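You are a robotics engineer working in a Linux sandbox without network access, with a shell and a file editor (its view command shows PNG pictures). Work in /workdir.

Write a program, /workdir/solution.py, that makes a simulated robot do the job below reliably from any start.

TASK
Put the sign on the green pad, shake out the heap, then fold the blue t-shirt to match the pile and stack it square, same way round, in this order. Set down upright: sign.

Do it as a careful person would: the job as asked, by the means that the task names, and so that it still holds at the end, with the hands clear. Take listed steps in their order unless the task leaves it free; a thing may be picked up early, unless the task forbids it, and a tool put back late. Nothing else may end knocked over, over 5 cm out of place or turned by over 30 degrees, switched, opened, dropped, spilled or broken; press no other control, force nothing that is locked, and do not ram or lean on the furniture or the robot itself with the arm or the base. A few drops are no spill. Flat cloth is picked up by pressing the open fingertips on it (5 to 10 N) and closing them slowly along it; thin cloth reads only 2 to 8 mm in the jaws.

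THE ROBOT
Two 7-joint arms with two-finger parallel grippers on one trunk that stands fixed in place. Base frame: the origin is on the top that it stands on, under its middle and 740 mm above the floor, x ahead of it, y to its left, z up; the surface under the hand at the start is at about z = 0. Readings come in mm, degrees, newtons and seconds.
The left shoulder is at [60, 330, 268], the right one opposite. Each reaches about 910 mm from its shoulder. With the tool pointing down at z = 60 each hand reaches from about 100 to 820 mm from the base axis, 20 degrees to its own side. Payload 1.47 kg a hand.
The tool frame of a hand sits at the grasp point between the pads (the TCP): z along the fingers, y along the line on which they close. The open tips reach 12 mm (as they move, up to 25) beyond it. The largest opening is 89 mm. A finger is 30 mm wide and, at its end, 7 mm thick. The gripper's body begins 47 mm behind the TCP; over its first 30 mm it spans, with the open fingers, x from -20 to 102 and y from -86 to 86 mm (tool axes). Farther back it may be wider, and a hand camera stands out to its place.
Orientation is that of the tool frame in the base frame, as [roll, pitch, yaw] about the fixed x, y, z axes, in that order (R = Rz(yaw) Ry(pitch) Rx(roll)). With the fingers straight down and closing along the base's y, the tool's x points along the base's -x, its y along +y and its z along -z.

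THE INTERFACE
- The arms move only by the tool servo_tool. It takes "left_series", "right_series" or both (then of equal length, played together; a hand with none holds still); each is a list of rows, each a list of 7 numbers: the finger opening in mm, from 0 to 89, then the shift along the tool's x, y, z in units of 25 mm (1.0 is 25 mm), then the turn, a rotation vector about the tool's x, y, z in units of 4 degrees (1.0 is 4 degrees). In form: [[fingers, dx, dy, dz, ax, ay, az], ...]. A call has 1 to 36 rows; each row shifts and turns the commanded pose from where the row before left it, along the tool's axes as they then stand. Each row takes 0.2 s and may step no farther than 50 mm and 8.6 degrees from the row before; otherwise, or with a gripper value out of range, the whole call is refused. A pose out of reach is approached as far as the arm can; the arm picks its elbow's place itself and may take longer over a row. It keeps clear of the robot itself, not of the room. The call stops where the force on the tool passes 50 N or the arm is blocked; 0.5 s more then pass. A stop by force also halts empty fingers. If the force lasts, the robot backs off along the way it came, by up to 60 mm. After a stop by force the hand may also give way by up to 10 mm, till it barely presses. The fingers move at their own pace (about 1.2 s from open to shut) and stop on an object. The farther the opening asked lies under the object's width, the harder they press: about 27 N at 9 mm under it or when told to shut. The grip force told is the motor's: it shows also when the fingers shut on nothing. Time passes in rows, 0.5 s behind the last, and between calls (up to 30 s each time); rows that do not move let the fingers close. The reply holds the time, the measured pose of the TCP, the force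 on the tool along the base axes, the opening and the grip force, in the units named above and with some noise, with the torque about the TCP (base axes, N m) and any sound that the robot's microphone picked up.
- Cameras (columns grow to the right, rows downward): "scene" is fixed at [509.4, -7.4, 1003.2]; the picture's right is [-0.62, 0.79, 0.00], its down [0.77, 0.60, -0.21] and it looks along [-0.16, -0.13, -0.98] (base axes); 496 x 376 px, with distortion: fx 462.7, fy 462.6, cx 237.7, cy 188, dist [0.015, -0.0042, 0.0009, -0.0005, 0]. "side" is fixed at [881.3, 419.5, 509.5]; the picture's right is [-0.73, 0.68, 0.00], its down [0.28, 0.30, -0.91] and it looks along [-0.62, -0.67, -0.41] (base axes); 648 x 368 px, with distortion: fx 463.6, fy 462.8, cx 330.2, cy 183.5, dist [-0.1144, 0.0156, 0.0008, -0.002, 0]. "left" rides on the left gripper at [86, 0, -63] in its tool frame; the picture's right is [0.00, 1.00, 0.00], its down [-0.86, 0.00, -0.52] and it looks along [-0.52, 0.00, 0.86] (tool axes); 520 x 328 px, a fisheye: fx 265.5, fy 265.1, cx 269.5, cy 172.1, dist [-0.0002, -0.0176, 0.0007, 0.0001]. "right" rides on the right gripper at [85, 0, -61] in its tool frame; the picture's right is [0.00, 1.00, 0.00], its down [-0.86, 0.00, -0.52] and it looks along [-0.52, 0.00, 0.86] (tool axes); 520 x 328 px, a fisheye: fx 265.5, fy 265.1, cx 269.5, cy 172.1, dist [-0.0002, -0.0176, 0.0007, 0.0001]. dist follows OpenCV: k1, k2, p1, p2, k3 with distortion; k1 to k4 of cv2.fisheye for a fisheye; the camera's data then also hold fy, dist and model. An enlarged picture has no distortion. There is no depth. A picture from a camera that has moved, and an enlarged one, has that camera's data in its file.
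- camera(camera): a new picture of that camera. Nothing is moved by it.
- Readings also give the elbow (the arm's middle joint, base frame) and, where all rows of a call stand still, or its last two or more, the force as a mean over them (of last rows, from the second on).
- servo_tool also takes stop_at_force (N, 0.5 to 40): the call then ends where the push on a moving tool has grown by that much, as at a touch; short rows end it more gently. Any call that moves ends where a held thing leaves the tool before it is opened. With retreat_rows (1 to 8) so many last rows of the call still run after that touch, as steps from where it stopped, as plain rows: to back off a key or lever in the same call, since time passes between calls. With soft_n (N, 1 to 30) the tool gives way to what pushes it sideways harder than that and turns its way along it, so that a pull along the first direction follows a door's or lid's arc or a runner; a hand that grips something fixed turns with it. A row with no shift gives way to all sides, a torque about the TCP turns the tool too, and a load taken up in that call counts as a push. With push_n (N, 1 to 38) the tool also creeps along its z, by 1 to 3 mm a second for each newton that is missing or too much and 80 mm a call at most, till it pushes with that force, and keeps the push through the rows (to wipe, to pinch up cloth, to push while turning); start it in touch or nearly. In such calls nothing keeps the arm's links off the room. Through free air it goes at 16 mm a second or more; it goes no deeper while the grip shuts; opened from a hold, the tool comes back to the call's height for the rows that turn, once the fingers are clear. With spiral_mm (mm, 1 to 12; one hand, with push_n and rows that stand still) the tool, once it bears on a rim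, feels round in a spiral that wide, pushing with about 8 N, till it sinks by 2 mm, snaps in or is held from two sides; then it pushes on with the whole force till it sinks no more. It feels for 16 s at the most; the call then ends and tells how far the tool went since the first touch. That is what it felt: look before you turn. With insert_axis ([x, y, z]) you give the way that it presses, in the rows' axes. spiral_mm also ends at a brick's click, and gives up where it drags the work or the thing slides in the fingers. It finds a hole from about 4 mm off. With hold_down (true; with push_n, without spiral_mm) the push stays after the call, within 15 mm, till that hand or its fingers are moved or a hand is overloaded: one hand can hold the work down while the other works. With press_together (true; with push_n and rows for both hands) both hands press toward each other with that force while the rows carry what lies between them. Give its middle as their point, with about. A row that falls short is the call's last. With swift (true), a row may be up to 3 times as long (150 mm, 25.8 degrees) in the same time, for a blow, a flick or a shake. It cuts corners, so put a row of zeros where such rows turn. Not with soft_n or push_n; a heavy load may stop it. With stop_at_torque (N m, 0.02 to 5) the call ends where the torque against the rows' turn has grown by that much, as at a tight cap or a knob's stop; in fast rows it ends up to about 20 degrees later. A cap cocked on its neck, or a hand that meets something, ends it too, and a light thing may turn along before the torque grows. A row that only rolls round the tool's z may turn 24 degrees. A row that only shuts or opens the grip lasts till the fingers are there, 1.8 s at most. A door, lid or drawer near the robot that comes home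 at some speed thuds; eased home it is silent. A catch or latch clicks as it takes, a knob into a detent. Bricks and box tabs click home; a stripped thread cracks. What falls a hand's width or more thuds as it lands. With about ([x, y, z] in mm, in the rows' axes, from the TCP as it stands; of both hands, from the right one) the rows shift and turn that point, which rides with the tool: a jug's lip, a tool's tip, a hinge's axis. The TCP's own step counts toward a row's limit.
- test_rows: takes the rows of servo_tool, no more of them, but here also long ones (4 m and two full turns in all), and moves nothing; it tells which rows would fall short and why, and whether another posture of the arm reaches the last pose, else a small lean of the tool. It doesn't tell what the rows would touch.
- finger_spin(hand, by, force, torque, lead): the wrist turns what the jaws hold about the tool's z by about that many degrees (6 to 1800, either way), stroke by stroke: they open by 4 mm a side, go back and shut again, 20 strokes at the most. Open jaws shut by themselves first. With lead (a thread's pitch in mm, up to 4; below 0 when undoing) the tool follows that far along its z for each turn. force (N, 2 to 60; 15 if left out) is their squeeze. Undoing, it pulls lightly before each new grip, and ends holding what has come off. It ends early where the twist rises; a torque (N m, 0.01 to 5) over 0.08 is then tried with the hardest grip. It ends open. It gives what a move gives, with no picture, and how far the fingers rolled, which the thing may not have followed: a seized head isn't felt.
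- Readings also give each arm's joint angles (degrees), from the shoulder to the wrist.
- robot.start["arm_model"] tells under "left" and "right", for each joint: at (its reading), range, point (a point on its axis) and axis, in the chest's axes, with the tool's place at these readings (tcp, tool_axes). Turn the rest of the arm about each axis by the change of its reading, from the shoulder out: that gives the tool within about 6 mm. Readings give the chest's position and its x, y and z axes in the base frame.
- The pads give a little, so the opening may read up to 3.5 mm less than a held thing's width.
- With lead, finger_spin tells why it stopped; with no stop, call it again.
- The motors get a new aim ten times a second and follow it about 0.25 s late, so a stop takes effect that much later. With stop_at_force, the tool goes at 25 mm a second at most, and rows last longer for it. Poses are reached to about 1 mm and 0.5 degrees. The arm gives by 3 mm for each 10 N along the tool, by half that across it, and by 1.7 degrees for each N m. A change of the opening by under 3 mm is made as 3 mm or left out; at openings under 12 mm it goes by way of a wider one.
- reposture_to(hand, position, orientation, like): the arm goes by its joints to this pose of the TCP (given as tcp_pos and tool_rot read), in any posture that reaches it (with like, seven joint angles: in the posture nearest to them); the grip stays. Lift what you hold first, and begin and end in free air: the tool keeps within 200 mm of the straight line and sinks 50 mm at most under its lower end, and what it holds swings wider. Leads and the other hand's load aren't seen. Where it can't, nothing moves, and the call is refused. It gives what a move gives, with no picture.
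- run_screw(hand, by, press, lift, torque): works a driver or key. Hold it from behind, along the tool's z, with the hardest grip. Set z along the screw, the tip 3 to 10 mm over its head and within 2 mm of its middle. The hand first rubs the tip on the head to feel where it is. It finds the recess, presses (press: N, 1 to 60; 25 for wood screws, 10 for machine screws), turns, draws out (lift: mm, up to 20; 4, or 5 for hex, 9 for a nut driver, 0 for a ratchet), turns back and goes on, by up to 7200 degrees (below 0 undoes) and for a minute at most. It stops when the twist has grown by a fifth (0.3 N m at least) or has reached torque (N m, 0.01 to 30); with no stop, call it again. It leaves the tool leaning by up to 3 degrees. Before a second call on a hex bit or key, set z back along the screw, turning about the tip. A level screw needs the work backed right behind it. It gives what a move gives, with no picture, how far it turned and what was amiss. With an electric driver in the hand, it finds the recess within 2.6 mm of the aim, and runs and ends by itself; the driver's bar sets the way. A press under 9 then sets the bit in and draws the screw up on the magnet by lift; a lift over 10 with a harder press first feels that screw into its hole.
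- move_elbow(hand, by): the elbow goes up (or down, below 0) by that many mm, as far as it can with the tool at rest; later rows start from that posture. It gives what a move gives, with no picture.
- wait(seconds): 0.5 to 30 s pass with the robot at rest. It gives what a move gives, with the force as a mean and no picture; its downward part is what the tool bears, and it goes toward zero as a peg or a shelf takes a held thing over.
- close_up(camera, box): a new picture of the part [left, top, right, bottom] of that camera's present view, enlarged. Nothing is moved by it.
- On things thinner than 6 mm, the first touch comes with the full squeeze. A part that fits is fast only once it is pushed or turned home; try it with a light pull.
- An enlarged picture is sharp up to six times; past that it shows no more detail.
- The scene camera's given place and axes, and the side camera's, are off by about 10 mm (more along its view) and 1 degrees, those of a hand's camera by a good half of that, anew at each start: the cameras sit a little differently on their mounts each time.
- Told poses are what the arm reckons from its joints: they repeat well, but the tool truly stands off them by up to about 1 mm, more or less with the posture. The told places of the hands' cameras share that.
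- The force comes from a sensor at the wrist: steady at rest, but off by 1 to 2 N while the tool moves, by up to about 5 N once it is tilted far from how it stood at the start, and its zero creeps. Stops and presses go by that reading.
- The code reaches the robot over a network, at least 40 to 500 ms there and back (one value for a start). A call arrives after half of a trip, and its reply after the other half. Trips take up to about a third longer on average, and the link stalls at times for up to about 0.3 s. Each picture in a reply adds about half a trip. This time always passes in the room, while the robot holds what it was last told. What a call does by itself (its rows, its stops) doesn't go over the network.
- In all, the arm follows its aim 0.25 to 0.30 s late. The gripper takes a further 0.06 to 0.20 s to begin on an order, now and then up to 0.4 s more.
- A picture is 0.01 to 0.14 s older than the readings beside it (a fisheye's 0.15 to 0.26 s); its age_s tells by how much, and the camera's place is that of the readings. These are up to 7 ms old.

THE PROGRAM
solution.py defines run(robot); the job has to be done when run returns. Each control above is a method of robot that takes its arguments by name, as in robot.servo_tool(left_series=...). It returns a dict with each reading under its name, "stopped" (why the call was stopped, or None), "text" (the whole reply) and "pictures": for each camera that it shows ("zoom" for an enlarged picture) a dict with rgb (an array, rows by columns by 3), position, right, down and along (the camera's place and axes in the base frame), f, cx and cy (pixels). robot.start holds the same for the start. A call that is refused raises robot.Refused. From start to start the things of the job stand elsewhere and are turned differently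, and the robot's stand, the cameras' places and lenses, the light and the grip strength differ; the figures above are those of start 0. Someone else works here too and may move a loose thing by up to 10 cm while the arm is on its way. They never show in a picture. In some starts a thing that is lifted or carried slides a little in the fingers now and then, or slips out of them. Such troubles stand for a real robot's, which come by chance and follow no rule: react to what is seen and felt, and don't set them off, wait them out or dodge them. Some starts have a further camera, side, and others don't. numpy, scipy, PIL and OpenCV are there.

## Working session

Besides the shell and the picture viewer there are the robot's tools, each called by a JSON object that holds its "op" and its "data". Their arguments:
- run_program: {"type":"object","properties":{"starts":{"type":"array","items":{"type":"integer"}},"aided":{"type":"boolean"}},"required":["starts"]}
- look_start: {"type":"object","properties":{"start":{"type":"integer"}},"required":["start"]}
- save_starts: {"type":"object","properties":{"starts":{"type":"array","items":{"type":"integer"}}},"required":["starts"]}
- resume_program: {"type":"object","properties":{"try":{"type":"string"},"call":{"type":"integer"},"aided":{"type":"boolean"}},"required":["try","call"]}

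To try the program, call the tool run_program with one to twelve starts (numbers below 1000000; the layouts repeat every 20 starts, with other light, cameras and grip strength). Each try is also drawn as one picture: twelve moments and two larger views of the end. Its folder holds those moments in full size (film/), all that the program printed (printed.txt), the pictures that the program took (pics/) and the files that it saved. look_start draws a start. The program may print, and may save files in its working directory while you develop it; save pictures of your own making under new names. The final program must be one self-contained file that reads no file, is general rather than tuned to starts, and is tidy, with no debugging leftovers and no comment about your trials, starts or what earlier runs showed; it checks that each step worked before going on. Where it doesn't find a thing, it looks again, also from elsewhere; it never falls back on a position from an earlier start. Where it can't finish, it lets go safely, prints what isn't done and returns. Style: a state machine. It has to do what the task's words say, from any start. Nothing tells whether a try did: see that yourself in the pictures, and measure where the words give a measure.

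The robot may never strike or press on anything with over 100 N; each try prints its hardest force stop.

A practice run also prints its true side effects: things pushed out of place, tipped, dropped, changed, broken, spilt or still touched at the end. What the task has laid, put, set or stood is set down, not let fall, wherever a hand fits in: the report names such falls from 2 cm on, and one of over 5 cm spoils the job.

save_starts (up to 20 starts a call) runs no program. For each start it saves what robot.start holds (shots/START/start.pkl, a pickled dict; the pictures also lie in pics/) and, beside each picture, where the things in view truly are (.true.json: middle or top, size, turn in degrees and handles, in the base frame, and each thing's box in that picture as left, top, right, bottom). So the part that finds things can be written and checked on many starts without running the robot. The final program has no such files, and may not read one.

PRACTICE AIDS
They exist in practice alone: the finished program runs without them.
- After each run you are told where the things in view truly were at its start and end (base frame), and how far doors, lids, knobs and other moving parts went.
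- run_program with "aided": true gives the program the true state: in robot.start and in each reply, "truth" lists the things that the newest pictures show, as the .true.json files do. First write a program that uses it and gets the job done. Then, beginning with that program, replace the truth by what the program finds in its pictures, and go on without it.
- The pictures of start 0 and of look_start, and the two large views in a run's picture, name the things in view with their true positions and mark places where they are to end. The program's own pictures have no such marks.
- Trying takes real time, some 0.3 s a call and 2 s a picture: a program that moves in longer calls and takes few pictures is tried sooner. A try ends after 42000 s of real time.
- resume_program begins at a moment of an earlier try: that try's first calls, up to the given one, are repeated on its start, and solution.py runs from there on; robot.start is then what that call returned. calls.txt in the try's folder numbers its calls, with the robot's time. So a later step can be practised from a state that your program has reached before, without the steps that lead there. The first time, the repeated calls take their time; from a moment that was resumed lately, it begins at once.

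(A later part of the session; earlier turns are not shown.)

```bash
cd /workdir && sed -n 290,396p src/job.py
```

```text
        """Looks at the loose t-shirt and chooses the next step."""
        self.done -= {SHAKE, FOLD, STACK}
        if self.arms.last["time"] > LAST_START:
            return self.finish
        lie = self.see_lie({"left": (400, 260), "right": (400, -40)})
        if lie:
            if abs(lie.turn) < 20 and lie.shows((0, 0), 130) > 0.6 and lie.covered(110, -45, -560) > 0.97:
                return self.turn_over if lie.face_up else self.take_side
            if -20 < lie.turn < 75 and lie.shows((-SEAM, -60), 70) > 0.6:
                return self.take_side
        return self.take_tip

    def take_tip(self):
        """Takes the wearer's left sleeve by its end, or else what sticks out most."""
        if self.visits["take_tip"] > 1: flag(self)  # dev
        lie, tips = self.lie, self.cloth.tips()
        if lie:
            ends = [SLEEVE_END * [side, 1] for side in ((1, -1) if lie.face_up else (-1, 1))]
            tips = [self.cloth.corner(lie.place(end), unit(lie.place(end) - lie.place(SPOT)))
                    for end in ends if lie.shows(end, 60) > 0.7] + tips
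        return self.hang_by(*next((tip for tip in tips if within_reach("left", tip[0])), tips[0]))

    def hang_by(self, xy, inward, surface=0.0):
        out = radial("left", xy)
        twist = out + wrap(heading(inward) - out)
        twist, self.rope_twist = (twist, -80) if abs(twist - out) < 132 else (out + wrap(twist - out, 180), 100)
        say("tip", xy.round(), round(heading(inward)), "twist", round(twist), self.rope_twist)  # dev
        self.arms.go({"right": pose((300, min(xy[1] - 300, -420)), 420, -20), "step": 110})
        return self.draw_out if self.pinch({"left": on_table("left", xy, twist, surface)}, clear=180) else self.recover

    def draw_out(self):
        """Lets the t-shirt hang from one hand, shakes it and draws it out on the table like a rope."""
        arms = self.arms
        hand = "left" if self.holds("left") else "right"
        other, side = OTHER[hand], SIDE[hand]
        twist = self.rope_twist if hand == "left" else np.clip(arms.aim[hand][3], -100, 100)
        top = {hand: reach(hand, (LANE, 60 * side), 1020, twist - 50 * side)}
        self.carry({hand: arms.at_height(hand, max(arms.aim[hand][2], 250)), "step": 80},
                   {**top, other: pose((330, -400 * side), 420, -10 * side), "step": 100}, *shake(top))
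        first, last = (-180, 460) if hand == "left" else (300, -220)
        self.carry({hand: reach(hand, (LANE, first), 800, twist - 50 * side)},
                   {hand: reach(hand, (LANE, first + 50 * side), 690, twist - 50 * side)},
                   {hand: reach(hand, (LANE, last), 350, twist)}, step=80)
        return self.take_end

    def take_end(self):
        """The free hand takes the end that hung lowest: the corner across from the one that is held."""
        holder = "left" if self.holds("left") else "right"
        hand, held = OTHER[holder], self.arms.aim[holder]
        cloth = self.see_cloth({hand: (LANE, held[1] - SIDE[holder] * 440)}, 440)
        self.lie = None; picture(self, self.view)  # dev
        xy, inward = cloth.grab(max(cloth.outline, key=lambda p: gap(p, held) * (SIDE[holder] * (held[1] - p[1]) > 0)))
        say("end", xy.round(), round(heading(inward)))  # dev
        if self.pinch({hand: on_table(hand, xy, twist_for(hand, xy, heading(inward)))}):
            return self.spread
        return self.take_end if self.visits["take_end"] % 3 else self.draw_out

    def spread(self):
        """Shakes the t-shirt between both hands, first aslant so that no sleeve stays draped over it,
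        and lays it away from the robot. A short span shows that the hands hold the wrong parts."""
        arms = self.arms
        twists, span = [arms.aim[h][3] for h in HANDS], self.span() + 50
        aslant = pair(vec(430, 110), 650, span, twists, tilt=60)
        aslant["left"][4:] += 45 * toward(-80)
        self.carry({h: arms.at_height(h, max(arms.aim[h][2], 250)) for h in HANDS}, aslant,
                   *shake({"right": aslant["right"]}), pair(vec(450, 110), 680, span + 10, twists), step=110)
        span = self.stretch(170)
        if span < 722 and self.visits["spread"] % 2:
            self.let_go("right")
            return self.draw_out
        y, far = span / 2 - 255, self.far_edge - 40
        self.carry(*shake(pair(vec(450, 110), 680, span, twists)),
                   pair(vec(205, y), 540, span - 10, twists), pair(vec(200, y), 480, span - 10, twists),
                   pair(vec(300, y), 405, span - 10, twists), pair(vec(far - 5, y), 120, span - 25, twists),
                   {**pair(vec(far, y), 25, span - 35, twists), "step": 45}, step=70)
        self.let_go("left")
        return self.take_shoulder

    def take_shoulder(self):
        """The left hand takes the shoulder on the side whose hem corner the right hand holds."""
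        held = self.arms.aim["right"]
        lie = self.see_lie({"left": (330, 130)}, 480, lambda lie: gap(lie.place(HEM_CORNER * [-1, 1]), held) < 220)
        grabs = lie and lie.shows((-SEAM, -60), 70) > 0.6 and self.line_grabs(left=self.on_shoulder(-SEAM))
        if not grabs:
            self.let_go("right")
            return self.study
        return self.lay_flat if self.pinch(grabs) else self.take_shoulder

    def take_side(self):
        """Takes a shoulder and the hem corner below it. The near pair keeps the same face up, the far pair turns it."""
        lie = self.lie
        for side in (1, -1) if lie.turn < 20 and not lie.face_up else (-1, 1):
            grabs = self.line_grabs(left=self.on_shoulder(side * SEAM))
            corner = self.hem_corner(side)
            xy, inward = self.cloth.grab(corner)
            if grabs and within_reach("right", xy) and gap(corner, lie.place(HEM_CORNER * [side, 1])) < 140:
                grabs["right"] = on_table("right", xy, twist_for("right", xy, heading(inward)))
                return self.lay_flat if self.pinch(grabs) else self.study
        return self.take_tip

    def lay_flat(self):
        """Shakes the t-shirt by one side and draws it over the table's far edge toward the robot."""
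        arms = self.arms
        twists = (-90, np.clip(arms.aim["right"][3] - self.lie.turn, -60, 90))

        def at(x, y, z, span, tilt=7):
            return pair(vec(x, y), z, span, twists, 88.5, tilt)
```

```bash
cd /workdir && cat src/base.py
```

```text
"""Puts the sign on its pad, shakes out the heaped t-shirt, folds it like the pile and stacks it there."""
import collections
import contextlib
import math

import cv2
import numpy as np
from scipy import ndimage, optimize, signal, spatial
from scipy.spatial.transform import Rotation

# The robot. Lengths are in mm and angles in degrees, in the base frame.
HANDS = ("left", "right")
SIDE = {"left": 1.0, "right": -1.0}
OTHER = {"left": "right", "right": "left"}
SHOULDER = {"left": np.array([60.0, 330.0, 268.0]), "right": np.array([60.0, -330.0, 268.0])}
DOWN = np.diag([-1.0, 1.0, -1.0])
OPEN = 89.0
TIP = 25.0
WRIST = (272.0, 76.0)


def vec(*values):
    return np.array(values, float)


def unit(v):
    v = np.asarray(v, float)
    return v / max(np.linalg.norm(v), 1e-9)


def gap(a, b):
    return math.hypot(a[0] - b[0], a[1] - b[1])


def heading(v):
    return math.degrees(math.atan2(v[1], v[0]))


def toward(degrees):
    return vec(math.cos(math.radians(degrees)), math.sin(math.radians(degrees)))


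def wrap(degrees, period=360.0):
    return (degrees + period / 2) % period - period / 2


def turned(points, degrees):
    c, s = toward(degrees)
    return np.asarray(points, float) @ np.array([[c, s], [-s, c]])


def pose(xy, z, twist, lean=(0.0, 0.0)):
    """Place of the shut fingertips, heading of the hand's camera side, and lean of the fingers from plumb."""
    return vec(xy[0], xy[1], z, twist, lean[0], lean[1])


def tool_axes(p):
    swing = Rotation.from_rotvec([p[5], -p[4], 0], degrees=True)
    return (swing * Rotation.from_euler("z", p[3] - 180, degrees=True)).as_matrix() @ DOWN


def radial(hand, xy):
    return heading(np.asarray(xy[:2]) - SHOULDER[hand][:2])


def wrist_reach(hand, xy, z, lean):
    c, s = toward(lean)
    return math.hypot(max(gap(xy, SHOULDER[hand]) - WRIST[0] * s - WRIST[1] * c, 0),
                      z + WRIST[0] * c - WRIST[1] * s - SHOULDER[hand][2])


def reach(hand, xy, z, twist=None, lean=0.0, limits=(140.0, 615.0)):
    """A pose that leans to or from the shoulder no more than the arm's length asks for."""
    out = radial(hand, xy)
    leans = sorted(lean + np.arange(-30.0, 121.0 - lean, 2.0), key=lambda a: abs(a - lean))
    lengths = np.array([wrist_reach(hand, xy, z, a) for a in leans])
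    lean = leans[np.argmin(np.abs(lengths - np.clip(lengths, *limits)))]
    return pose(xy, z, out if twist is None else twist, toward(out) * lean)


def leaning(hand, xy, z, twist, lean):
    """A pose with a given lean, and as much more away from the shoulder as the arm's length asks for."""
    for more in range(0, 60, 2):
        p = pose(xy, z, twist, lean + more * toward(radial(hand, xy)))
        fingers = tool_axes(p)[:, 2]
        wrist = p[:3] - WRIST[0] * fingers - SHOULDER[hand]
        if math.hypot(wrist @ fingers, np.linalg.norm(np.cross(wrist, fingers)) - WRIST[1]) < 615:
            break
    return p


def twist_for(hand, xy, closing):
    """The twist that shuts the fingers along a heading, with the camera facing away from the shoulder."""
    out = radial(hand, xy)
    return out + wrap(closing + 90 - out, 180)


class Arms:
    """Turns paths of poses into rows and remembers where each hand was sent."""

    def __init__(self, robot):
        self.robot = robot
        self.last = robot.start
        self.grip = {h: OPEN for h in HANDS}
        self.aim = {}
        for h in HANDS:
            twist = radial(h, robot.start[h + "_tcp_pos"]) + SIDE[h] * robot.start[h + "_joint angles"][6]
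            self.aim[h] = self.measured(h, twist)

    def axes(self, hand):
        return Rotation.from_euler("xyz", self.last[hand + "_tool_rot"], degrees=True).as_matrix()

    def measured(self, hand, twist):
        r = self.axes(hand)
        lean = unit(r[:2, 2]) * math.degrees(math.acos(np.clip(-r[2, 2], -1, 1)))
        x = Rotation.from_rotvec([-lean[1], lean[0], 0], degrees=True).apply(r[:, 0])
        tip = np.array(self.last[hand + "_tcp_pos"]) + TIP * r[:, 2]
        return pose(tip, tip[2], twist + wrap(heading(x) - twist), lean)

    def width(self, hand):
        return self.last[hand + "_gripper_width"]

    def unwind(self, hand):
        """Brings an elbow that has swung aside back over its arm; the hand ends where it is."""
        aim, r = self.aim[hand], tool_axes(self.aim[hand])
        out = -SIDE[hand] * radial(hand, aim)
        if abs(self.last[hand + "_joint angles"][0] - out - 20) > 35:
            with contextlib.suppress(self.robot.Refused):
                self.last = self.robot.reposture_to(
                    hand=hand, position=(aim[:3] - TIP * r[:, 2]).tolist(),
                    orientation=Rotation.from_matrix(r).as_euler("xyz", degrees=True).tolist(),
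                    like=vec(out + 15, -35, -8, 100, -8, 95, SIDE[hand] * aim[3] + out).tolist())
            say("   unwind", hand, self.last["text"][:80].replace("\n", " "), np.round(self.last[hand + "_joint angles"]).tolist())  # dev

    def at_height(self, hand, z):
        return reach(hand, self.aim[hand], z, self.aim[hand][3])

    def tracks(self, legs, step):
        """A leg is {hand: pose, "grip": {hand: opening}, "step": mm a row, "rows": least number of rows}."""
        hands = [h for h in HANDS if any(h in leg or h in leg.get("grip", ()) for leg in legs)]
        now = {h: np.append(self.aim[h], self.grip[h]) for h in hands}
        out = {h: [] for h in hands}
        for leg in legs:
            goal = {h: np.append(leg.get(h, now[h][:6]), leg.get("grip", {}).get(h, now[h][6])) for h in hands}
            pace, n = leg.get("step", step), leg.get("rows", 1)
            for h in hands:
                goal[h][2] = max(goal[h][2], 0.0)
                way = [tool_axes(now[h] + (goal[h] - now[h]) * k / 8) for k in range(9)]
                spin = 8 * max(Rotation.from_matrix(r.T @ s).magnitude() for r, s in zip(way, way[1:]))
                n = max(n, math.ceil(np.linalg.norm(goal[h][:3] - now[h][:3]) / pace),
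                        math.ceil(math.degrees(spin) / (8.0 if pace <= 45 else min(pace / 4, 23.0))))
            for h in hands:
                out[h] += [np.append((now[h] + (goal[h] - now[h]) * k / n)[:6], goal[h][6]) for k in range(1, n + 1)]
            now = goal
        return out

    def rows(self, hand, track):
        out, r = [], tool_axes(self.aim[hand])
        p = self.aim[hand][:3] - TIP * r[:, 2]
        for row in track:
            s = tool_axes(row)
            q = row[:3] - TIP * s[:, 2]
            out.append([float(row[6]), *(r.T @ (q - p) / 25).tolist(),
                        *(Rotation.from_matrix(r.T @ s).as_rotvec(degrees=True) / 4).tolist()])
            p, r = q, s
        return out

    def go(self, *legs, step=45.0, **options):
        """Plays the legs and tells whether they ran to their end."""
        if max(leg.get("step", step) for leg in legs) > 45:
            options["swift"] = True
        tracks = self.tracks(legs, step)
        for k in range(0, len(next(iter(tracks.values()))), 36):
            part = {h: t[k:k + 36] for h, t in tracks.items()}
            self.last = self.robot.servo_tool(**{h + "_series": self.rows(h, t) for h, t in part.items()}, **options)
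            plain = not self.last["stopped"] and "push_n" not in options and "out of reach" not in self.last["text"]
            for h, t in part.items():
                real = self.measured(h, t[-1][3])
                miss = np.abs(real - t[-1][:6])
                self.aim[h] = t[-1][:6] if plain and miss[:3].max() < 6 and miss[3:].max() < 2 else real
                self.grip[h] = t[-1][6]
            log(self, "go", list(part))  # dev
            if self.last["stopped"]:
                return False
        return True


class Camera:
    """A picture and its lens; fix is a small turn (degrees) and shift of the camera along its own axes."""

    def __init__(self, picture, fix=np.zeros(6)):
        self.picture = picture
        self.rgb = np.asarray(picture["rgb"])
        axes = np.array([picture["right"], picture["down"], picture["along"]], float)
        self.pos = np.array(picture["position"], float) + fix[3:] @ axes
        self.axes = Rotation.from_rotvec(fix[:3], degrees=True).as_matrix() @ axes
        self.f = vec(picture["f"], picture.get("fy", picture["f"]))
        self.c = vec(picture["cx"], picture["cy"])
        self.dist = np.array(picture.get("dist", np.zeros(5)), float)
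        self.fisheye = picture.get("model") == "fisheye"

    def project(self, points):
        q = (np.asarray(points, float) - self.pos) @ self.axes.T
        k = self.dist
        if self.fisheye:
            r = np.hypot(q[..., 0], q[..., 1]) + 1e-9
            t = np.minimum(np.arctan2(r, q[..., 2]), 1.6)
            s = t * np.polyval([k[3], k[2], k[1], k[0], 1], t * t) / r
            x, y = q[..., 0] * s, q[..., 1] * s
        else:
            u, v = (q[..., i] / np.maximum(q[..., 2], 1e-3) for i in (0, 1))
            r2 = np.minimum(u * u + v * v, 1.6)
            g = np.polyval([k[4], k[1], k[0], 1], r2)
            x = u * g + 2 * k[2] * u * v + k[3] * (r2 + 2 * u * u)
            y = v * g + k[2] * (r2 + 2 * v * v) + 2 * k[3] * u * v
        return np.stack([x, y], -1) * self.f + self.c
```

```bash
cd /workdir && cat src/see.py
```

```text
# The top view: a grid over the table.
CELL = 2.0
ORIGIN = vec(-20, -760)
GRID = ORIGIN + CELL * np.moveaxis(np.indices((410, 690)), 0, -1)

# The things. The flat t-shirt's frame has x across it, toward the wearer's left when it lies face up,
# and y from the hem toward the collar, where it is zero.
SIGN_SIZE = vec(80, 26, 40)
PAD_SIZE, PAD_TOP = vec(130, 56), 6.0
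LENGTH = 672.0
HALF_OUTLINE = vec([0, -17], [45, -12], [74, 1], [92, -14], [143, -35], [200, -59], [363, -168], [293, -288],
                   [240, -281], [235, -LENGTH])
SHOULDER_LINE, SLEEVE_END, HEM_CORNER = HALF_OUTLINE[2:7], HALF_OUTLINE[6], HALF_OUTLINE[-1]
SPOT = vec(0, -236)
OUTLINE = np.vstack([HALF_OUTLINE[::-1], HALF_OUTLINE[1:] * [-1, 1]])
PRINT_AREA = vec([-75, -150], [75, -150], [75, -325], [-75, -325])


def cell(xy):
    return (np.asarray(xy, float)[..., :2] - ORIGIN) / CELL


def sample(layer, xy):
    return ndimage.map_coordinates(layer.astype(np.float32), cell(np.atleast_2d(xy)).T, order=1)


def region(polygon):
    mask = np.zeros(GRID.shape[:2], np.uint8)
    return cv2.fillPoly(mask, [np.rint(cell(polygon)[:, ::-1]).astype(np.int32)], 1) > 0


def morph(mask, operation, radius):
    size = 2 * round(radius / CELL) + 1
    return cv2.morphologyEx(mask.astype(np.uint8), operation,
                            cv2.getStructuringElement(cv2.MORPH_ELLIPSE, (size, size))) > 0


def area(mask):
    return mask.sum() * CELL ** 2


def blobs(mask, least):
    """The connected parts of a mask, their holes filled, the largest first."""
    labels, count = ndimage.label(ndimage.binary_fill_holes(mask))
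    sizes = np.bincount(labels.ravel())[1:] * CELL ** 2
    return [labels == k + 1 for k in np.argsort(-sizes) if sizes[k] >= least]


class Box:
    """A rectangle on the table; its heading is that of its long side."""

    def __init__(self, centre, size, direction):
        self.centre, self.size, self.heading = np.asarray(centre, float), np.asarray(size, float), direction

    @classmethod
    def around(cls, mask):
        centre, size, direction = cv2.minAreaRect(GRID[mask].astype(np.float32))
        return cls(centre, sorted(size)[::-1], wrap(direction + 90 * (size[1] > size[0]), 180))

    def place(self, local):
        return self.centre + turned(local, self.heading)

    def local(self, xy):
        return turned(np.asarray(xy)[..., :2] - self.centre, -self.heading)

    def region(self, margin=0.0):
        return region(self.place(vec([1, 1], [-1, 1], [-1, -1], [1, -1]) * (self.size / 2 + margin)))


def tones(rgb):
    """Blueness, greenness and brightness, as logarithms."""
    r, g, b = np.moveaxis(np.log(np.maximum(rgb, 0) + 4), -1, 0)
    return np.stack([b - r, g - r, (r + g + b) / 3], -1)


def resample(camera, points):
    pixels = camera.project(points).astype(np.float32)
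    rgb = cv2.GaussianBlur(camera.rgb.astype(np.float32), (0, 0), 0.6)
    inside = ((pixels > 1) & (pixels < vec(*rgb.shape[1::-1]) - 2)).all(-1)
    return cv2.remap(rgb, pixels[..., 0], pixels[..., 1], cv2.INTER_CUBIC), inside


def level(xy, z):
    return np.concatenate([xy, np.full(xy.shape[:-1] + (1,), z)], -1)


def table_tone(camera, known=None):
    """The tones of the bare table in a picture; all colours are judged against them."""
    rgb, inside = resample(camera, level(GRID[70:330:2, ::2], 0.0))
    t = tones(rgb)[inside]
    if known is None:
        return np.median(t[t[:, 0] < np.percentile(t[:, 0], 50)], 0)
    t = t[(np.abs(t[:, :2] - known[:2]) < [0.22, 0.1]).all(1)]
    return np.median(t, 0) if len(t) > 300 else known


class TopView:
    """What some pictures show of one level plane, sorted by colour."""

    def __init__(self, cameras, z):
        points = level(GRID, z)
        best, tone = np.zeros(GRID.shape[:2]), np.zeros(points.shape)
        for camera in cameras:
            rgb, inside = resample(camera, points)
            t = tones(rgb) - camera.table
            fingers = morph(morph((t[..., 2] < -1.15) & (t[..., 0] < 0.7), cv2.MORPH_OPEN, 8), cv2.MORPH_DILATE, 8)
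            worth = inside * np.where(fingers, 1e-3, 1.0) * (camera.pos[2] - z) ** 2 / \
                np.linalg.norm(points - camera.pos, axis=-1) ** 3
            tone[worth > best] = t[worth > best]
            best = np.maximum(best, worth)
        blue, green, bright = np.moveaxis(tone, -1, 0)
        self.tone = tone  # dev
        self.bare = (best > 0) & (np.abs(blue) < 0.3) & (np.abs(green) < 0.16) & (bright > -1.2)
        core = morph((blue > 0.8) & (blue - green > 0.46), cv2.MORPH_OPEN, 4)
        self.blue = morph(core, cv2.MORPH_DILATE, 4) & (blue > 0.55)
        self.red = (green < -0.38) & (green < blue / 2 - 0.25)
        self.green = morph((green > 0.26) & (green > blue / 2 + 0.02) & (bright > -1.2), cv2.MORPH_OPEN, 6)
        self.orange = (blue < -0.4) & (green > blue / 2)
        self.pale = (best > 0) & (blue < 0.8) & (bright > -0.45)


def edge_points(mask, step=8.0):
    """Evenly spaced points of a mask's outline, with their outward normals."""
    contours, _ = cv2.findContours(mask.astype(np.uint8), cv2.RETR_EXTERNAL, cv2.CHAIN_APPROX_NONE)
    line = ORIGIN + CELL * max(contours, key=len)[:, 0, ::-1]
    points, normals = along_outline(ndimage.gaussian_filter1d(line, 1.5, axis=0, mode="wrap"), step)
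    return points + normals * CELL / 2, normals


def along_outline(polygon, step):
    line = np.vstack([polygon, polygon[:1]])
    run = np.append(0, np.cumsum(np.linalg.norm(np.diff(line, axis=0), axis=1)))
    at = np.arange(0, run[-1], step)
    points, ahead, behind = (np.stack([np.interp((at + d) % run[-1], run, line[:, i]) for i in (0, 1)], -1)
                             for d in (0, 6, -6))
    sense = np.sign(np.sum(line[:-1, 0] * line[1:, 1] - line[1:, 0] * line[:-1, 1]))
    normals = turned(ahead - behind, -90) * sense
    return points, normals / np.maximum(np.linalg.norm(normals, axis=1, keepdims=True), 1e-9)


MODEL, MODEL_NORMALS = along_outline(OUTLINE, 8.0)


class Cloth:
    """The t-shirt's footprint, and the part of its outline that borders on the bare table."""

    def __init__(self, view, mask):
        self.mask = mask
        inner = morph(mask, cv2.MORPH_ERODE, 10)
        self.ink = view.pale & inner
        self.spot = next((GRID[spot].mean(0) for spot in blobs(view.orange & inner, 400)), None)
        self.outline, normals = edge_points(mask)
        self.free = sample(view.bare, self.outline + 8 * normals) > 0.5
        self.outward = normals
        self.points, self.normals = self.outline[self.free], normals[self.free]

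    def edge(self, start, direction, within=60.0):
        """Where a line from inside the cloth leaves it, looking that far to either side of start."""
        line = start + np.arange(-within, within, 1.0)[:, None] * direction
        inside = sample(self.mask, line) > 0.5
        leaves = np.flatnonzero(inside[:-1] & ~inside[1:])
        return line[min(leaves, key=lambda k: abs(k - within))] if len(leaves) else None

    def grab(self, tip):
        """A place just inside a point of the outline, and the way from there into the cloth."""
        inward = unit(GRID[self.mask & (np.linalg.norm(GRID - tip, axis=-1) < 55)].mean(0) - tip)
        return tip + 22 * inward, inward

    def corner(self, near, outward):
        """The grab at the corner that points a given way near a place."""
        return self.grab(max(self.outline, key=lambda p: p @ outward - 3 * max(gap(p, near) - 60, 0)))

    def tips(self):
        """Grabs at the points that stick out of the footprint, the most marked first."""
        depth = ndimage.distance_transform_edt(self.mask) * CELL
        core = GRID[depth >= min(70.0, 0.7 * depth.max())]
        out, nearest = spatial.cKDTree(core).query(self.outline)
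        peaks = np.flatnonzero(out == ndimage.maximum_filter1d(out, 15, mode="wrap"))
        return [self.grab(self.outline[k]) for k in sorted(peaks, key=lambda k: -out[k])]


class Lie:
    """The flat t-shirt's outline, or a part of it, laid where it best meets the visible edges of the cloth."""

    def __init__(self, cloth, origin, turn, part=1.0, spot_weight=3.0):
        self.cloth, self.origin, self.turn = cloth, np.array(origin, float), float(turn)
        tree = spatial.cKDTree(np.hstack([cloth.points, 25 * cloth.normals]))
        for tolerance in (26, 20, 15, 12, 12):
            points, normals = self.place(MODEL), turned(MODEL_NORMALS, self.turn)
            distance, k = tree.query(np.hstack([points, 25 * normals]))
            goals, weight = cloth.points[k], np.maximum(1 - (distance / tolerance) ** 2, 0) * part
            if cloth.spot is not None:
                points, goals = np.vstack([points] + [self.place(SPOT)] * 2), np.vstack([goals] + [cloth.spot] * 2)
                normals = np.vstack([normals, np.eye(2)])
                weight = np.append(weight, [spot_weight * max(self.spot_match(), 0)] * 2)
            pivot = np.average(points, 0, weight + 1e-6)
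            slope = np.column_stack([normals, np.sum(turned(points - pivot, 90) * normals, 1) / 200]) * weight[:, None]
            miss = np.sum((goals - points) * normals, 1) * weight
            move = np.linalg.solve(slope.T @ slope + 0.3 * np.eye(3), slope.T @ miss)
            self.origin = pivot + move[:2] + turned(self.origin - pivot, math.degrees(move[2] / 200))
            self.turn = wrap(self.turn + math.degrees(move[2] / 200))
        distance, _ = tree.query(np.hstack([self.place(MODEL), 25 * turned(MODEL_NORMALS, self.turn)]))
        self.met = distance < 18
        self.stray = area(cloth.mask & ~morph(region(self.place(OUTLINE)), cv2.MORPH_DILATE, 14))
        self.face_up = area(cloth.ink & region(self.place(PRINT_AREA))) > 500
        self.score = 8 * np.maximum(1 - (distance / 20) ** 2, 0).sum() - self.stray / 60 + 150 * self.spot_match()

    def place(self, local):
        return self.origin + turned(local, self.turn)

    def local(self, xy):
        return turned(np.asarray(xy)[..., :2] - self.origin, -self.turn)

    def spot_match(self):
        return 0.0 if self.cloth.spot is None else max(1 - (gap(self.place(SPOT), self.cloth.spot) / 60) ** 2, -1)

    def shows(self, local, radius):
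        """The share of the outline near a point of the flat t-shirt that is seen where it should be."""
        return self.met[np.linalg.norm(MODEL - local, axis=1) < radius].mean()

    def covered(self, half_width, top, bottom):
        """The share of a stripe down the t-shirt's middle in which there is cloth."""
        stripe = vec([-half_width, top], [half_width, top], [half_width, bottom], [-half_width, bottom])
        return self.cloth.mask[region(self.place(stripe))].mean()

    def at_shoulders(self):
        """The fit of the shoulders alone, since cloth shears."""
        return Lie(self.cloth, self.origin, self.turn, MODEL[:, 1] > -110, 0.5)

    @classmethod
    def find(cls, cloth, possible):
        """The best of the possible fits, if any is good."""
        if len(cloth.points) < 20:
            return None
        middle = cloth.points.mean(0)
        votes = np.zeros((90, 120, 120), np.float32)
        pivot = vec(0, -LENGTH / 2)
        for k in range(90):
            i, j = np.nonzero(turned(MODEL_NORMALS, 4 * k) @ cloth.normals.T > 0.96)
            bins = np.rint((cloth.points[j] - turned(MODEL[i] - pivot, 4 * k) - middle) / 8 + 60).astype(int)
            bins = bins[((bins >= 0) & (bins < 120)).all(1)]
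            np.add.at(votes[k], (bins[:, 0], bins[:, 1]), 1)
        votes = ndimage.gaussian_filter(votes, (0.5, 1, 1), mode="wrap")
        peaks = np.argwhere((votes == ndimage.maximum_filter(votes, (5, 7, 7), mode="wrap")) & (votes > 0))
        peaks = sorted(peaks, key=lambda p: -votes[tuple(p)])[:24]
        seeds = [(middle + (p[1:] - 60) * 8 - turned(pivot, 4 * p[0]), 4 * p[0]) for p in peaks]
        if cloth.spot is not None:
            seeds += [(cloth.spot - turned(SPOT, turn), turn) for turn in range(-12, 61, 6)]
        lies = [cls(cloth, *seed) for seed in seeds]
        say("   best score", max([round(l.score) for l in lies if possible(l)], default=None))  # dev
        return max((lie for lie in lies if lie.score > 600 and possible(lie)), key=lambda lie: lie.score, default=None)


class Packet(Box):
    """The rectangle of a partly or wholly folded t-shirt; its heading is toward the collar."""

    def __init__(self, cloth, direction):
        for _ in range(3):
            points, normals = turned(cloth.outline, -direction), turned(cloth.outward, -direction)
            sides = [points[normals[:, 1] * side > 0.9] for side in (1, -1)]
            direction += math.degrees(np.mean([np.polyfit(*side.T, 1)[0] for side in sides if len(side) > 5] or 0))
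        left, right = (np.median(side[:, 1]) for side in sides)
        top, bottom = points[:, 0].max(), np.median(points[normals[:, 0] < -0.9, 0])
        super().__init__(turned([top + bottom, left + right], direction) / 2, (top - bottom, left - right), direction)
        self.excess = (np.abs(self.local(cloth.outline)) - self.size / 2).max()
        self.spot = cloth.spot

    def measures(self, size, tolerance, excess):
        return (np.abs(self.size - size) < tolerance).all() and self.excess < excess

    def shows_print(self):
        """Whether the print lies in the middle and its full way below the collar."""
        return self.spot is not None and gap(self.spot, self.below_collar(-SPOT[1])) < 22

    def below_collar(self, distance, aside=0.0):
        return self.place((self.size[0] / 2 - distance, aside))


class Eyes:
    """The hands' cameras, and what is learnt about their mounts."""

    def __init__(self, arms):
        self.arms = arms
        self.fix = {h: np.zeros(6) for h in HANDS}
        self.table = {h: None for h in HANDS}
        self.mount = {}
        for h in HANDS:
            camera, r = Camera(arms.robot.start["pictures"][h]), arms.axes(h)
            self.mount[h] = (r.T @ (camera.pos - arms.aim[h][:3]), camera.axes @ r)

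    def camera(self, hand, picture):
        camera = Camera(picture, self.fix[hand])
        if self.table[hand] is None:
            self.table[hand] = table_tone(camera)
        camera.table = table_tone(camera, self.table[hand])
        return camera

    def look(self, hand):
        return self.camera(hand, self.arms.robot.camera(camera=hand)["pictures"][hand])

    def look_from(self, leg):
        self.arms.go({**leg, "step": 110}, {"rows": 2})
        return [self.look(h) for h in HANDS if h in leg]

    def over(self, hand, xy, z=520.0):
        """A pose from which the camera looks down on a place, clear of the fingers."""
        lean = np.clip((gap(xy, SHOULDER[hand]) - 170) / 8, 8, 24)
        beyond = (z + 105) * math.tan(math.radians(24 - lean)) - toward(lean) @ [86, -88]
        return reach(hand, np.asarray(xy[:2]) + toward(radial(hand, xy)) * beyond, z, lean=lean)

    def aimed(self, hand, place, twist, target, aside):
        """The pose at a place that shows a target at a given offset from the picture's middle."""
        offset, axes = self.mount[hand]

        def miss(lean):
            r = tool_axes(pose(place, place[2], twist, lean))
            return axes @ r.T @ unit(target - place - r @ offset) - unit([*aside, 1])
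        return pose(place, place[2], twist, optimize.least_squares(miss, toward(twist) * 30).x)

    def calibrate(self, shots, spot):
        """Finds how the cameras sit on their mounts from many views of one spot; returns the spot's place."""
        seen = [(h, camera.picture, camera.project(found)) for h, camera in shots
                for found in [orange_spot(camera, spot)] if found is not None]
        spread = np.tile(vec(0.5, 0.5, 0.5, 4, 4, 4), 2)

        def misses(x):
            fix = dict(zip(HANDS, x[3:].reshape(2, 6)))
            return np.concatenate([x[3:] / spread] + [(Camera(picture, fix[h]).project(x[:3]) - pixel) / 0.5
                                                      for h, picture, pixel in seen])
        if len(seen) < 6:
            return None
        x = optimize.least_squares(misses, np.append(spot, np.zeros(12)), loss="soft_l1", f_scale=3).x
        self.fix = dict(zip(HANDS, x[3:].reshape(2, 6)))
        say("calib", len(seen), x.round(2).tolist(), np.abs(misses(x)[12:]).max() * .5, np.std(misses(x)[12:]) * .5)  # dev
        return x[:3]


def orange_spot(camera, near, within=60):
    """The middle of the print's orange spot, on the level of the point near which it is sought."""
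    patch = near[:2] + np.moveaxis(np.indices((2 * within + 1,) * 2), 0, -1) - within
    rgb, inside = resample(camera, level(patch, near[2]))
    t = tones(rgb) - camera.table
    labels, count = ndimage.label(inside & (t[..., 0] < 0.1))
    warm = rgb[..., 0] - rgb[..., 2]
    for k in 1 + np.argsort(-np.bincount(labels.ravel())[1:]):
        spot = labels == k
        halo = ndimage.binary_dilation(spot, iterations=7)
        rim = ndimage.binary_dilation(halo, iterations=3) & ~halo
        if 150 < spot.sum() < 2000 and inside[rim].all() and (t[rim, 0] > 0.6).mean() > 0.85:
            weight = np.clip((warm[halo] - np.median(warm[rim])) / (warm[spot].max() - np.median(warm[rim])), 0.25, 0.75)
            return np.append(np.average(patch[halo], 0, weight - 0.25), near[2])
    return None
```

```bash
cd /workdir && cat mock.py; cat e7.py; cat e6m.py
```

```text
"""kinematic mock with a crude renderer and a scripted cloth"""
import sys,os,pickle,json,shutil,numpy as np,cv2
from scipy.spatial.transform import Rotation as Ro
st=int(sys.argv[1]); shutil.rmtree(f'/tmp/m/start{st}',ignore_errors=True); os.makedirs(f'/tmp/m/start{st}'); os.chdir(f'/tmp/m/start{st}')
G={}; exec(open(sys.argv[2] if len(sys.argv)>2 else '/workdir/solution.py').read(),G)
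S=pickle.load(open(f'/workdir/shots/{st%20}/start.pkl','rb'))
tr={}
for f in ('scene','side','right'):
    for t in json.load(open(f'/workdir/shots/{st%20}/pics/000_{f}.true.json'))['things']: tr.setdefault(t['name'],t)
turned,vec,OUT=G['turned'],G['vec'],G['OUTLINE']; L=G['LENGTH']
rng=np.random.default_rng(st)
def rect(c,s,yaw): return np.array(c[:2])+turned(vec([1,1],[-1,1],[-1,-1],[1,-1])*s[:2]/2,yaw)
def layer(items):
    im=np.zeros((2000,1400,4),np.uint8)
    for poly,col in items:
        if len(poly)==3 and np.isscalar(poly[0]): cv2.circle(im,(int(poly[0]+300),int(poly[1]+1100)),int(poly[2]),(*col,255),-1)
        else: cv2.fillPoly(im,[np.rint(np.asarray(poly)+[300,1100]).astype(np.int32)],(*col,255))
    return im
BLUE=(52,78,118)
def clip(poly,n,d):
    out=[]
    for p,q in zip(poly,np.roll(poly,-1,0)):
        a,b=p@n-d,q@n-d
        if a<=0: out.append(p)
        if a*b<0: out.append(p+(q-p)*a/(a-b))
    return np.array(out)
def shirt(poly,o,t):
    P=lambda q:o+turned(q,t); c=P(vec(0,-240))
    return [(P(poly),BLUE),(P(vec([-60,-160],[60,-160],[60,-185],[-60,-185])),(200,200,195)),((*c,46),(200,200,195)),((*c,38),BLUE),((*c,17),(225,130,40))]
class R:
    Refused=ValueError; start=S
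    def __init__(s):
        s.p={h:np.array(S[h+'_tcp_pos']) for h in('left','right')}; s.R={h:Ro.from_euler('xyz',S[h+'_tool_rot'],degrees=True).as_matrix() for h in s.p}; s.t=0
        s.w={h:89. for h in s.p}; s.stage=0; s.held=False; s.sign=[np.array(tr['sign']['centre'][:2]),tr['sign']['yaw'],0]; s.mount={}; s.rays={}
        for h in s.p:
            c=G['Camera'](S['pictures'][h]); s.mount[h]=(s.R[h].T@(c.pos-s.p[h]),c.axes@s.R[h],rng.normal(size=6)*[.45,.45,.45,4,4,4])
            v,u=np.indices(c.rgb.shape[:2]); u=(u-c.c[0])/c.f[0]; v=(v-c.c[1])/c.f[1]; r=np.hypot(u,v)+1e-9; t=r.copy(); k=c.dist
            for _ in range(8): t=r/np.polyval([k[3],k[2],k[1],k[0],1],t*t)
            s.rays[h]=np.stack([u/r*np.sin(t),v/r*np.sin(t),np.cos(t)],-1)
    def tip(s,h): return s.p[h]+25*s.R[h][:,2]
    def rep(s,txt=''):
        r=dict(S); r.pop('pictures'); r['text']=txt; r['time']=round(s.t,1); r['stopped']=None
        for h in s.p:
            r[h+'_tcp_pos']=s.p[h].tolist(); r[h+'_tool_rot']=Ro.from_matrix(s.R[h]).as_euler('xyz',degrees=True).tolist()
            r[h+'_gripper_width']=25.5 if s.held and h=='right' else max(s.w[h],4.); r[h+'_grasp_force']=25 if r[h+'_gripper_width']>s.w[h] else 0
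        return r
    def servo_tool(s,swift=False,**k):
        txt=''; assert not (swift and 'push_n' in k)
        for h in s.p:
            rows=k.get(h+'_series') or []
            assert len(rows)<=36
            for x in rows:
                m=3 if swift else 1
                assert np.linalg.norm(x[1:4])*25<=50*m and np.linalg.norm(x[4:])*4<=8.6*m and 0<=x[0]<=89,(x,swift)
                s.p[h]=s.p[h]+s.R[h]@np.array(x[1:4])*25; s.R[h]=s.R[h]@Ro.from_rotvec(np.array(x[4:])*4,degrees=True).as_matrix(); s.w[h]=x[0]
                z=s.R[h][:,2]; w=s.p[h]-247*z-G['SHOULDER'][h]; al=w@z; d=np.hypot(al,np.linalg.norm(w-al*z)-76)
                if d>640: txt+=f'{h} reach {d:.0f} {s.tip(h).round()} '
                if s.tip(h)[2]<-.5: txt+=f'reach BELOW {h} '
                if h=='right':
                    if s.held and x[0]>26: s.held=False; s.sign=[s.tip(h)[:2],G['heading'](s.R[h][:,0]),6]
                    elif x[0]<25 and np.linalg.norm(s.tip(h)-[*s.sign[0],18])<12: s.held=True
            if rows: n=len(rows)
        if 'push_n' in k: s.stage+=1; s.t+=2
        s.t+=n*.2+.9
        return s.rep(txt)
    def scene(s):
        p=tr.get('folded tour t-shirt',dict(centre=[375,-426,35],yaw=91)); pad=tr['green pad']; o=np.array(p['centre'][:2])+turned(vec(0,186),p['yaw'])
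        folded=lambda:clip(clip(clip(OUT,vec(1,0),143),vec(-1,0),143),vec(0,-1),372)
        st=s.stage; O=vec(420-20*(st>3),440)
        if st==0: cloth=[((386,15,105),BLUE),(rect((450,110),vec(110,70),50),BLUE)]
        elif st==1: cloth=[(vec([380,-60],[410,-60],[470,150],[470,450],[330,450],[330,30],[370,20]),BLUE)]
        elif st==2: cloth=shirt(clip(OUT,G['unit']((504,-598)),G['unit']((504,-598))@vec(363,-168)+10),vec(400,330),46)
        elif st==3: cloth=shirt(clip(OUT,vec(-1,0),215),O,0)
        elif st==4: cloth=shirt(clip(OUT,vec(-1,0),132),vec(330,437),0)[:1]
        elif st==5: cloth=shirt(clip(clip(OUT,vec(-1,0),132),vec(1,0),132),vec(356,437),-1)[:1]
        elif st==6: cloth=shirt(clip(clip(OUT,vec(-1,0),132),vec(1,0),132),vec(352,245),-1)[:1]
        elif st==7 and s.w['left']==0: cloth=[(rect((352,125),vec(264,300),-1),BLUE)]
        elif st==7: cloth=shirt(clip(clip(clip(OUT,vec(-1,0),132),vec(1,0),132),vec(0,-1),372),vec(350,-170),179)
        else: cloth=[]
        if st in(3,4): cloth[0]=(clip(cloth[0][0],vec(1,0),662),BLUE)
        sg=[] if s.held else [(s.sign[2]+z,layer([(rect(s.sign[0],vec(80,26),s.sign[1]),(190,55,50))])) for z in(0,10,20,30,40)]
        out=[(0,layer([(vec([-140,-900],[655,-900],[655,510],[-140,510]),(200,165,108))])),(3,layer(cloth)),(6,layer([(rect(pad['top'],vec(130,56),pad['yaw']),(85,130,95))])),
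             *sg,(20,layer(shirt(folded(),o+[-6,8],p['yaw']-2))),(37,layer(shirt(folded(),o,p['yaw'])))]
        if st>7: out.append((55,layer(shirt(folded(),o+[4,-3],p['yaw']))))
        return sorted(out,key=lambda x:x[0])
    def camera(s,camera):
        s.t+=.2; pic=dict(S['pictures'][camera])
        if camera in s.p:
            o,ax,f=s.mount[camera]; pic['position']=s.p[camera]+s.R[camera]@o; pic['right'],pic['down'],pic['along']=ax@s.R[camera].T
            c=G['Camera'](pic,f); d=s.rays[camera]@c.axes; im=np.full(d.shape,(140,140,135),np.float32)
            for z,lay in s.scene():
                q=c.pos+d*((z-c.pos[2])/np.minimum(d[...,2],-1e-3))[...,None]
                m=cv2.remap(lay,(q[...,0]+300).astype(np.float32),(q[...,1]+1100).astype(np.float32),cv2.INTER_LINEAR).astype(np.float32)
                im=im*(1-m[...,3:]/255)+m[...,:3]
            pic['rgb']=np.clip(im+rng.normal(size=im.shape)*2,0,255).astype(np.uint8)
        return dict(stopped=None,text='',pictures={camera:pic})
    def reposture_to(s,**k): raise ValueError
    def wait(s,seconds): s.t+=seconds; return s.rep()
r=R(); G['run'](r); print('mock end t',round(r.t),'true fix',{h:m[2].round(2).tolist() for h,m in r.mount.items()})
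V = {}
@guarded
def run(robot):
    robot = Rec(robot, 700)
    job = Job(robot); a = job.arms
    job.pile = None
    a.go({"left": reach("left", (340, 200), 450, 0, 10), "right": reach("right", (340, -380), 450, 0, 10), "step": 100})
    for n, nm, legs, o in pickle.load(open(f"/workdir/v/legs{START}.pkl", "rb")):
        if n < 63 or n > 115 or "push_n" in o: continue
        o.pop("stop_at_force", None)
        for leg in legs:
            hs = [h for h in HANDS if h in leg]
            if not hs: continue
            true = leg
            leg = {k: (v.copy() if k in HANDS else v) for k, v in leg.items()}
            near = any(gap(leg[h], (380, 30)) < 240 or gap(leg[h], (520, -170)) < 170 for h in hs) or n < 80
            for h in hs:
                leg[h][2] = max(leg[h][2], 175 if near else 60)
            a.go(leg, **o)
            if n >= 78:
                say("      n", n, nm.split("/")[1], {h: true[h].round().astype(int).tolist() for h in hs}, [np.round(a.last[h + "_joint angles"]).astype(int).tolist() for h in HANDS])
                if any(leg[h][2] != true[h][2] for h in hs):
                    t = a.tracks([true], 45)
                    say("      TEST", robot.test_rows(**{h + "_series": a.rows(h, x) for h, x in t.items()})["text"][:260].replace("\n", " "))
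        if 'look_from' in nm and len(legs[0]) == 3:
            for h in HANDS: a.unwind(h)
        if n in (80, 88, 96, 98, 105, 109, 113): peek(job)
_LEGS = []
_go = Arms.go
def _go2(self, *legs, **o):
    _LEGS.append((len(self.robot.log), sys._getframe(1).f_code.co_name + "/" + sys._getframe(2).f_code.co_name, legs, dict(o))); pickle.dump(_LEGS, open("/workdir/v/legs.pkl", "wb"))
    return _go(self, *legs, **o)
Arms.go = _go2
```

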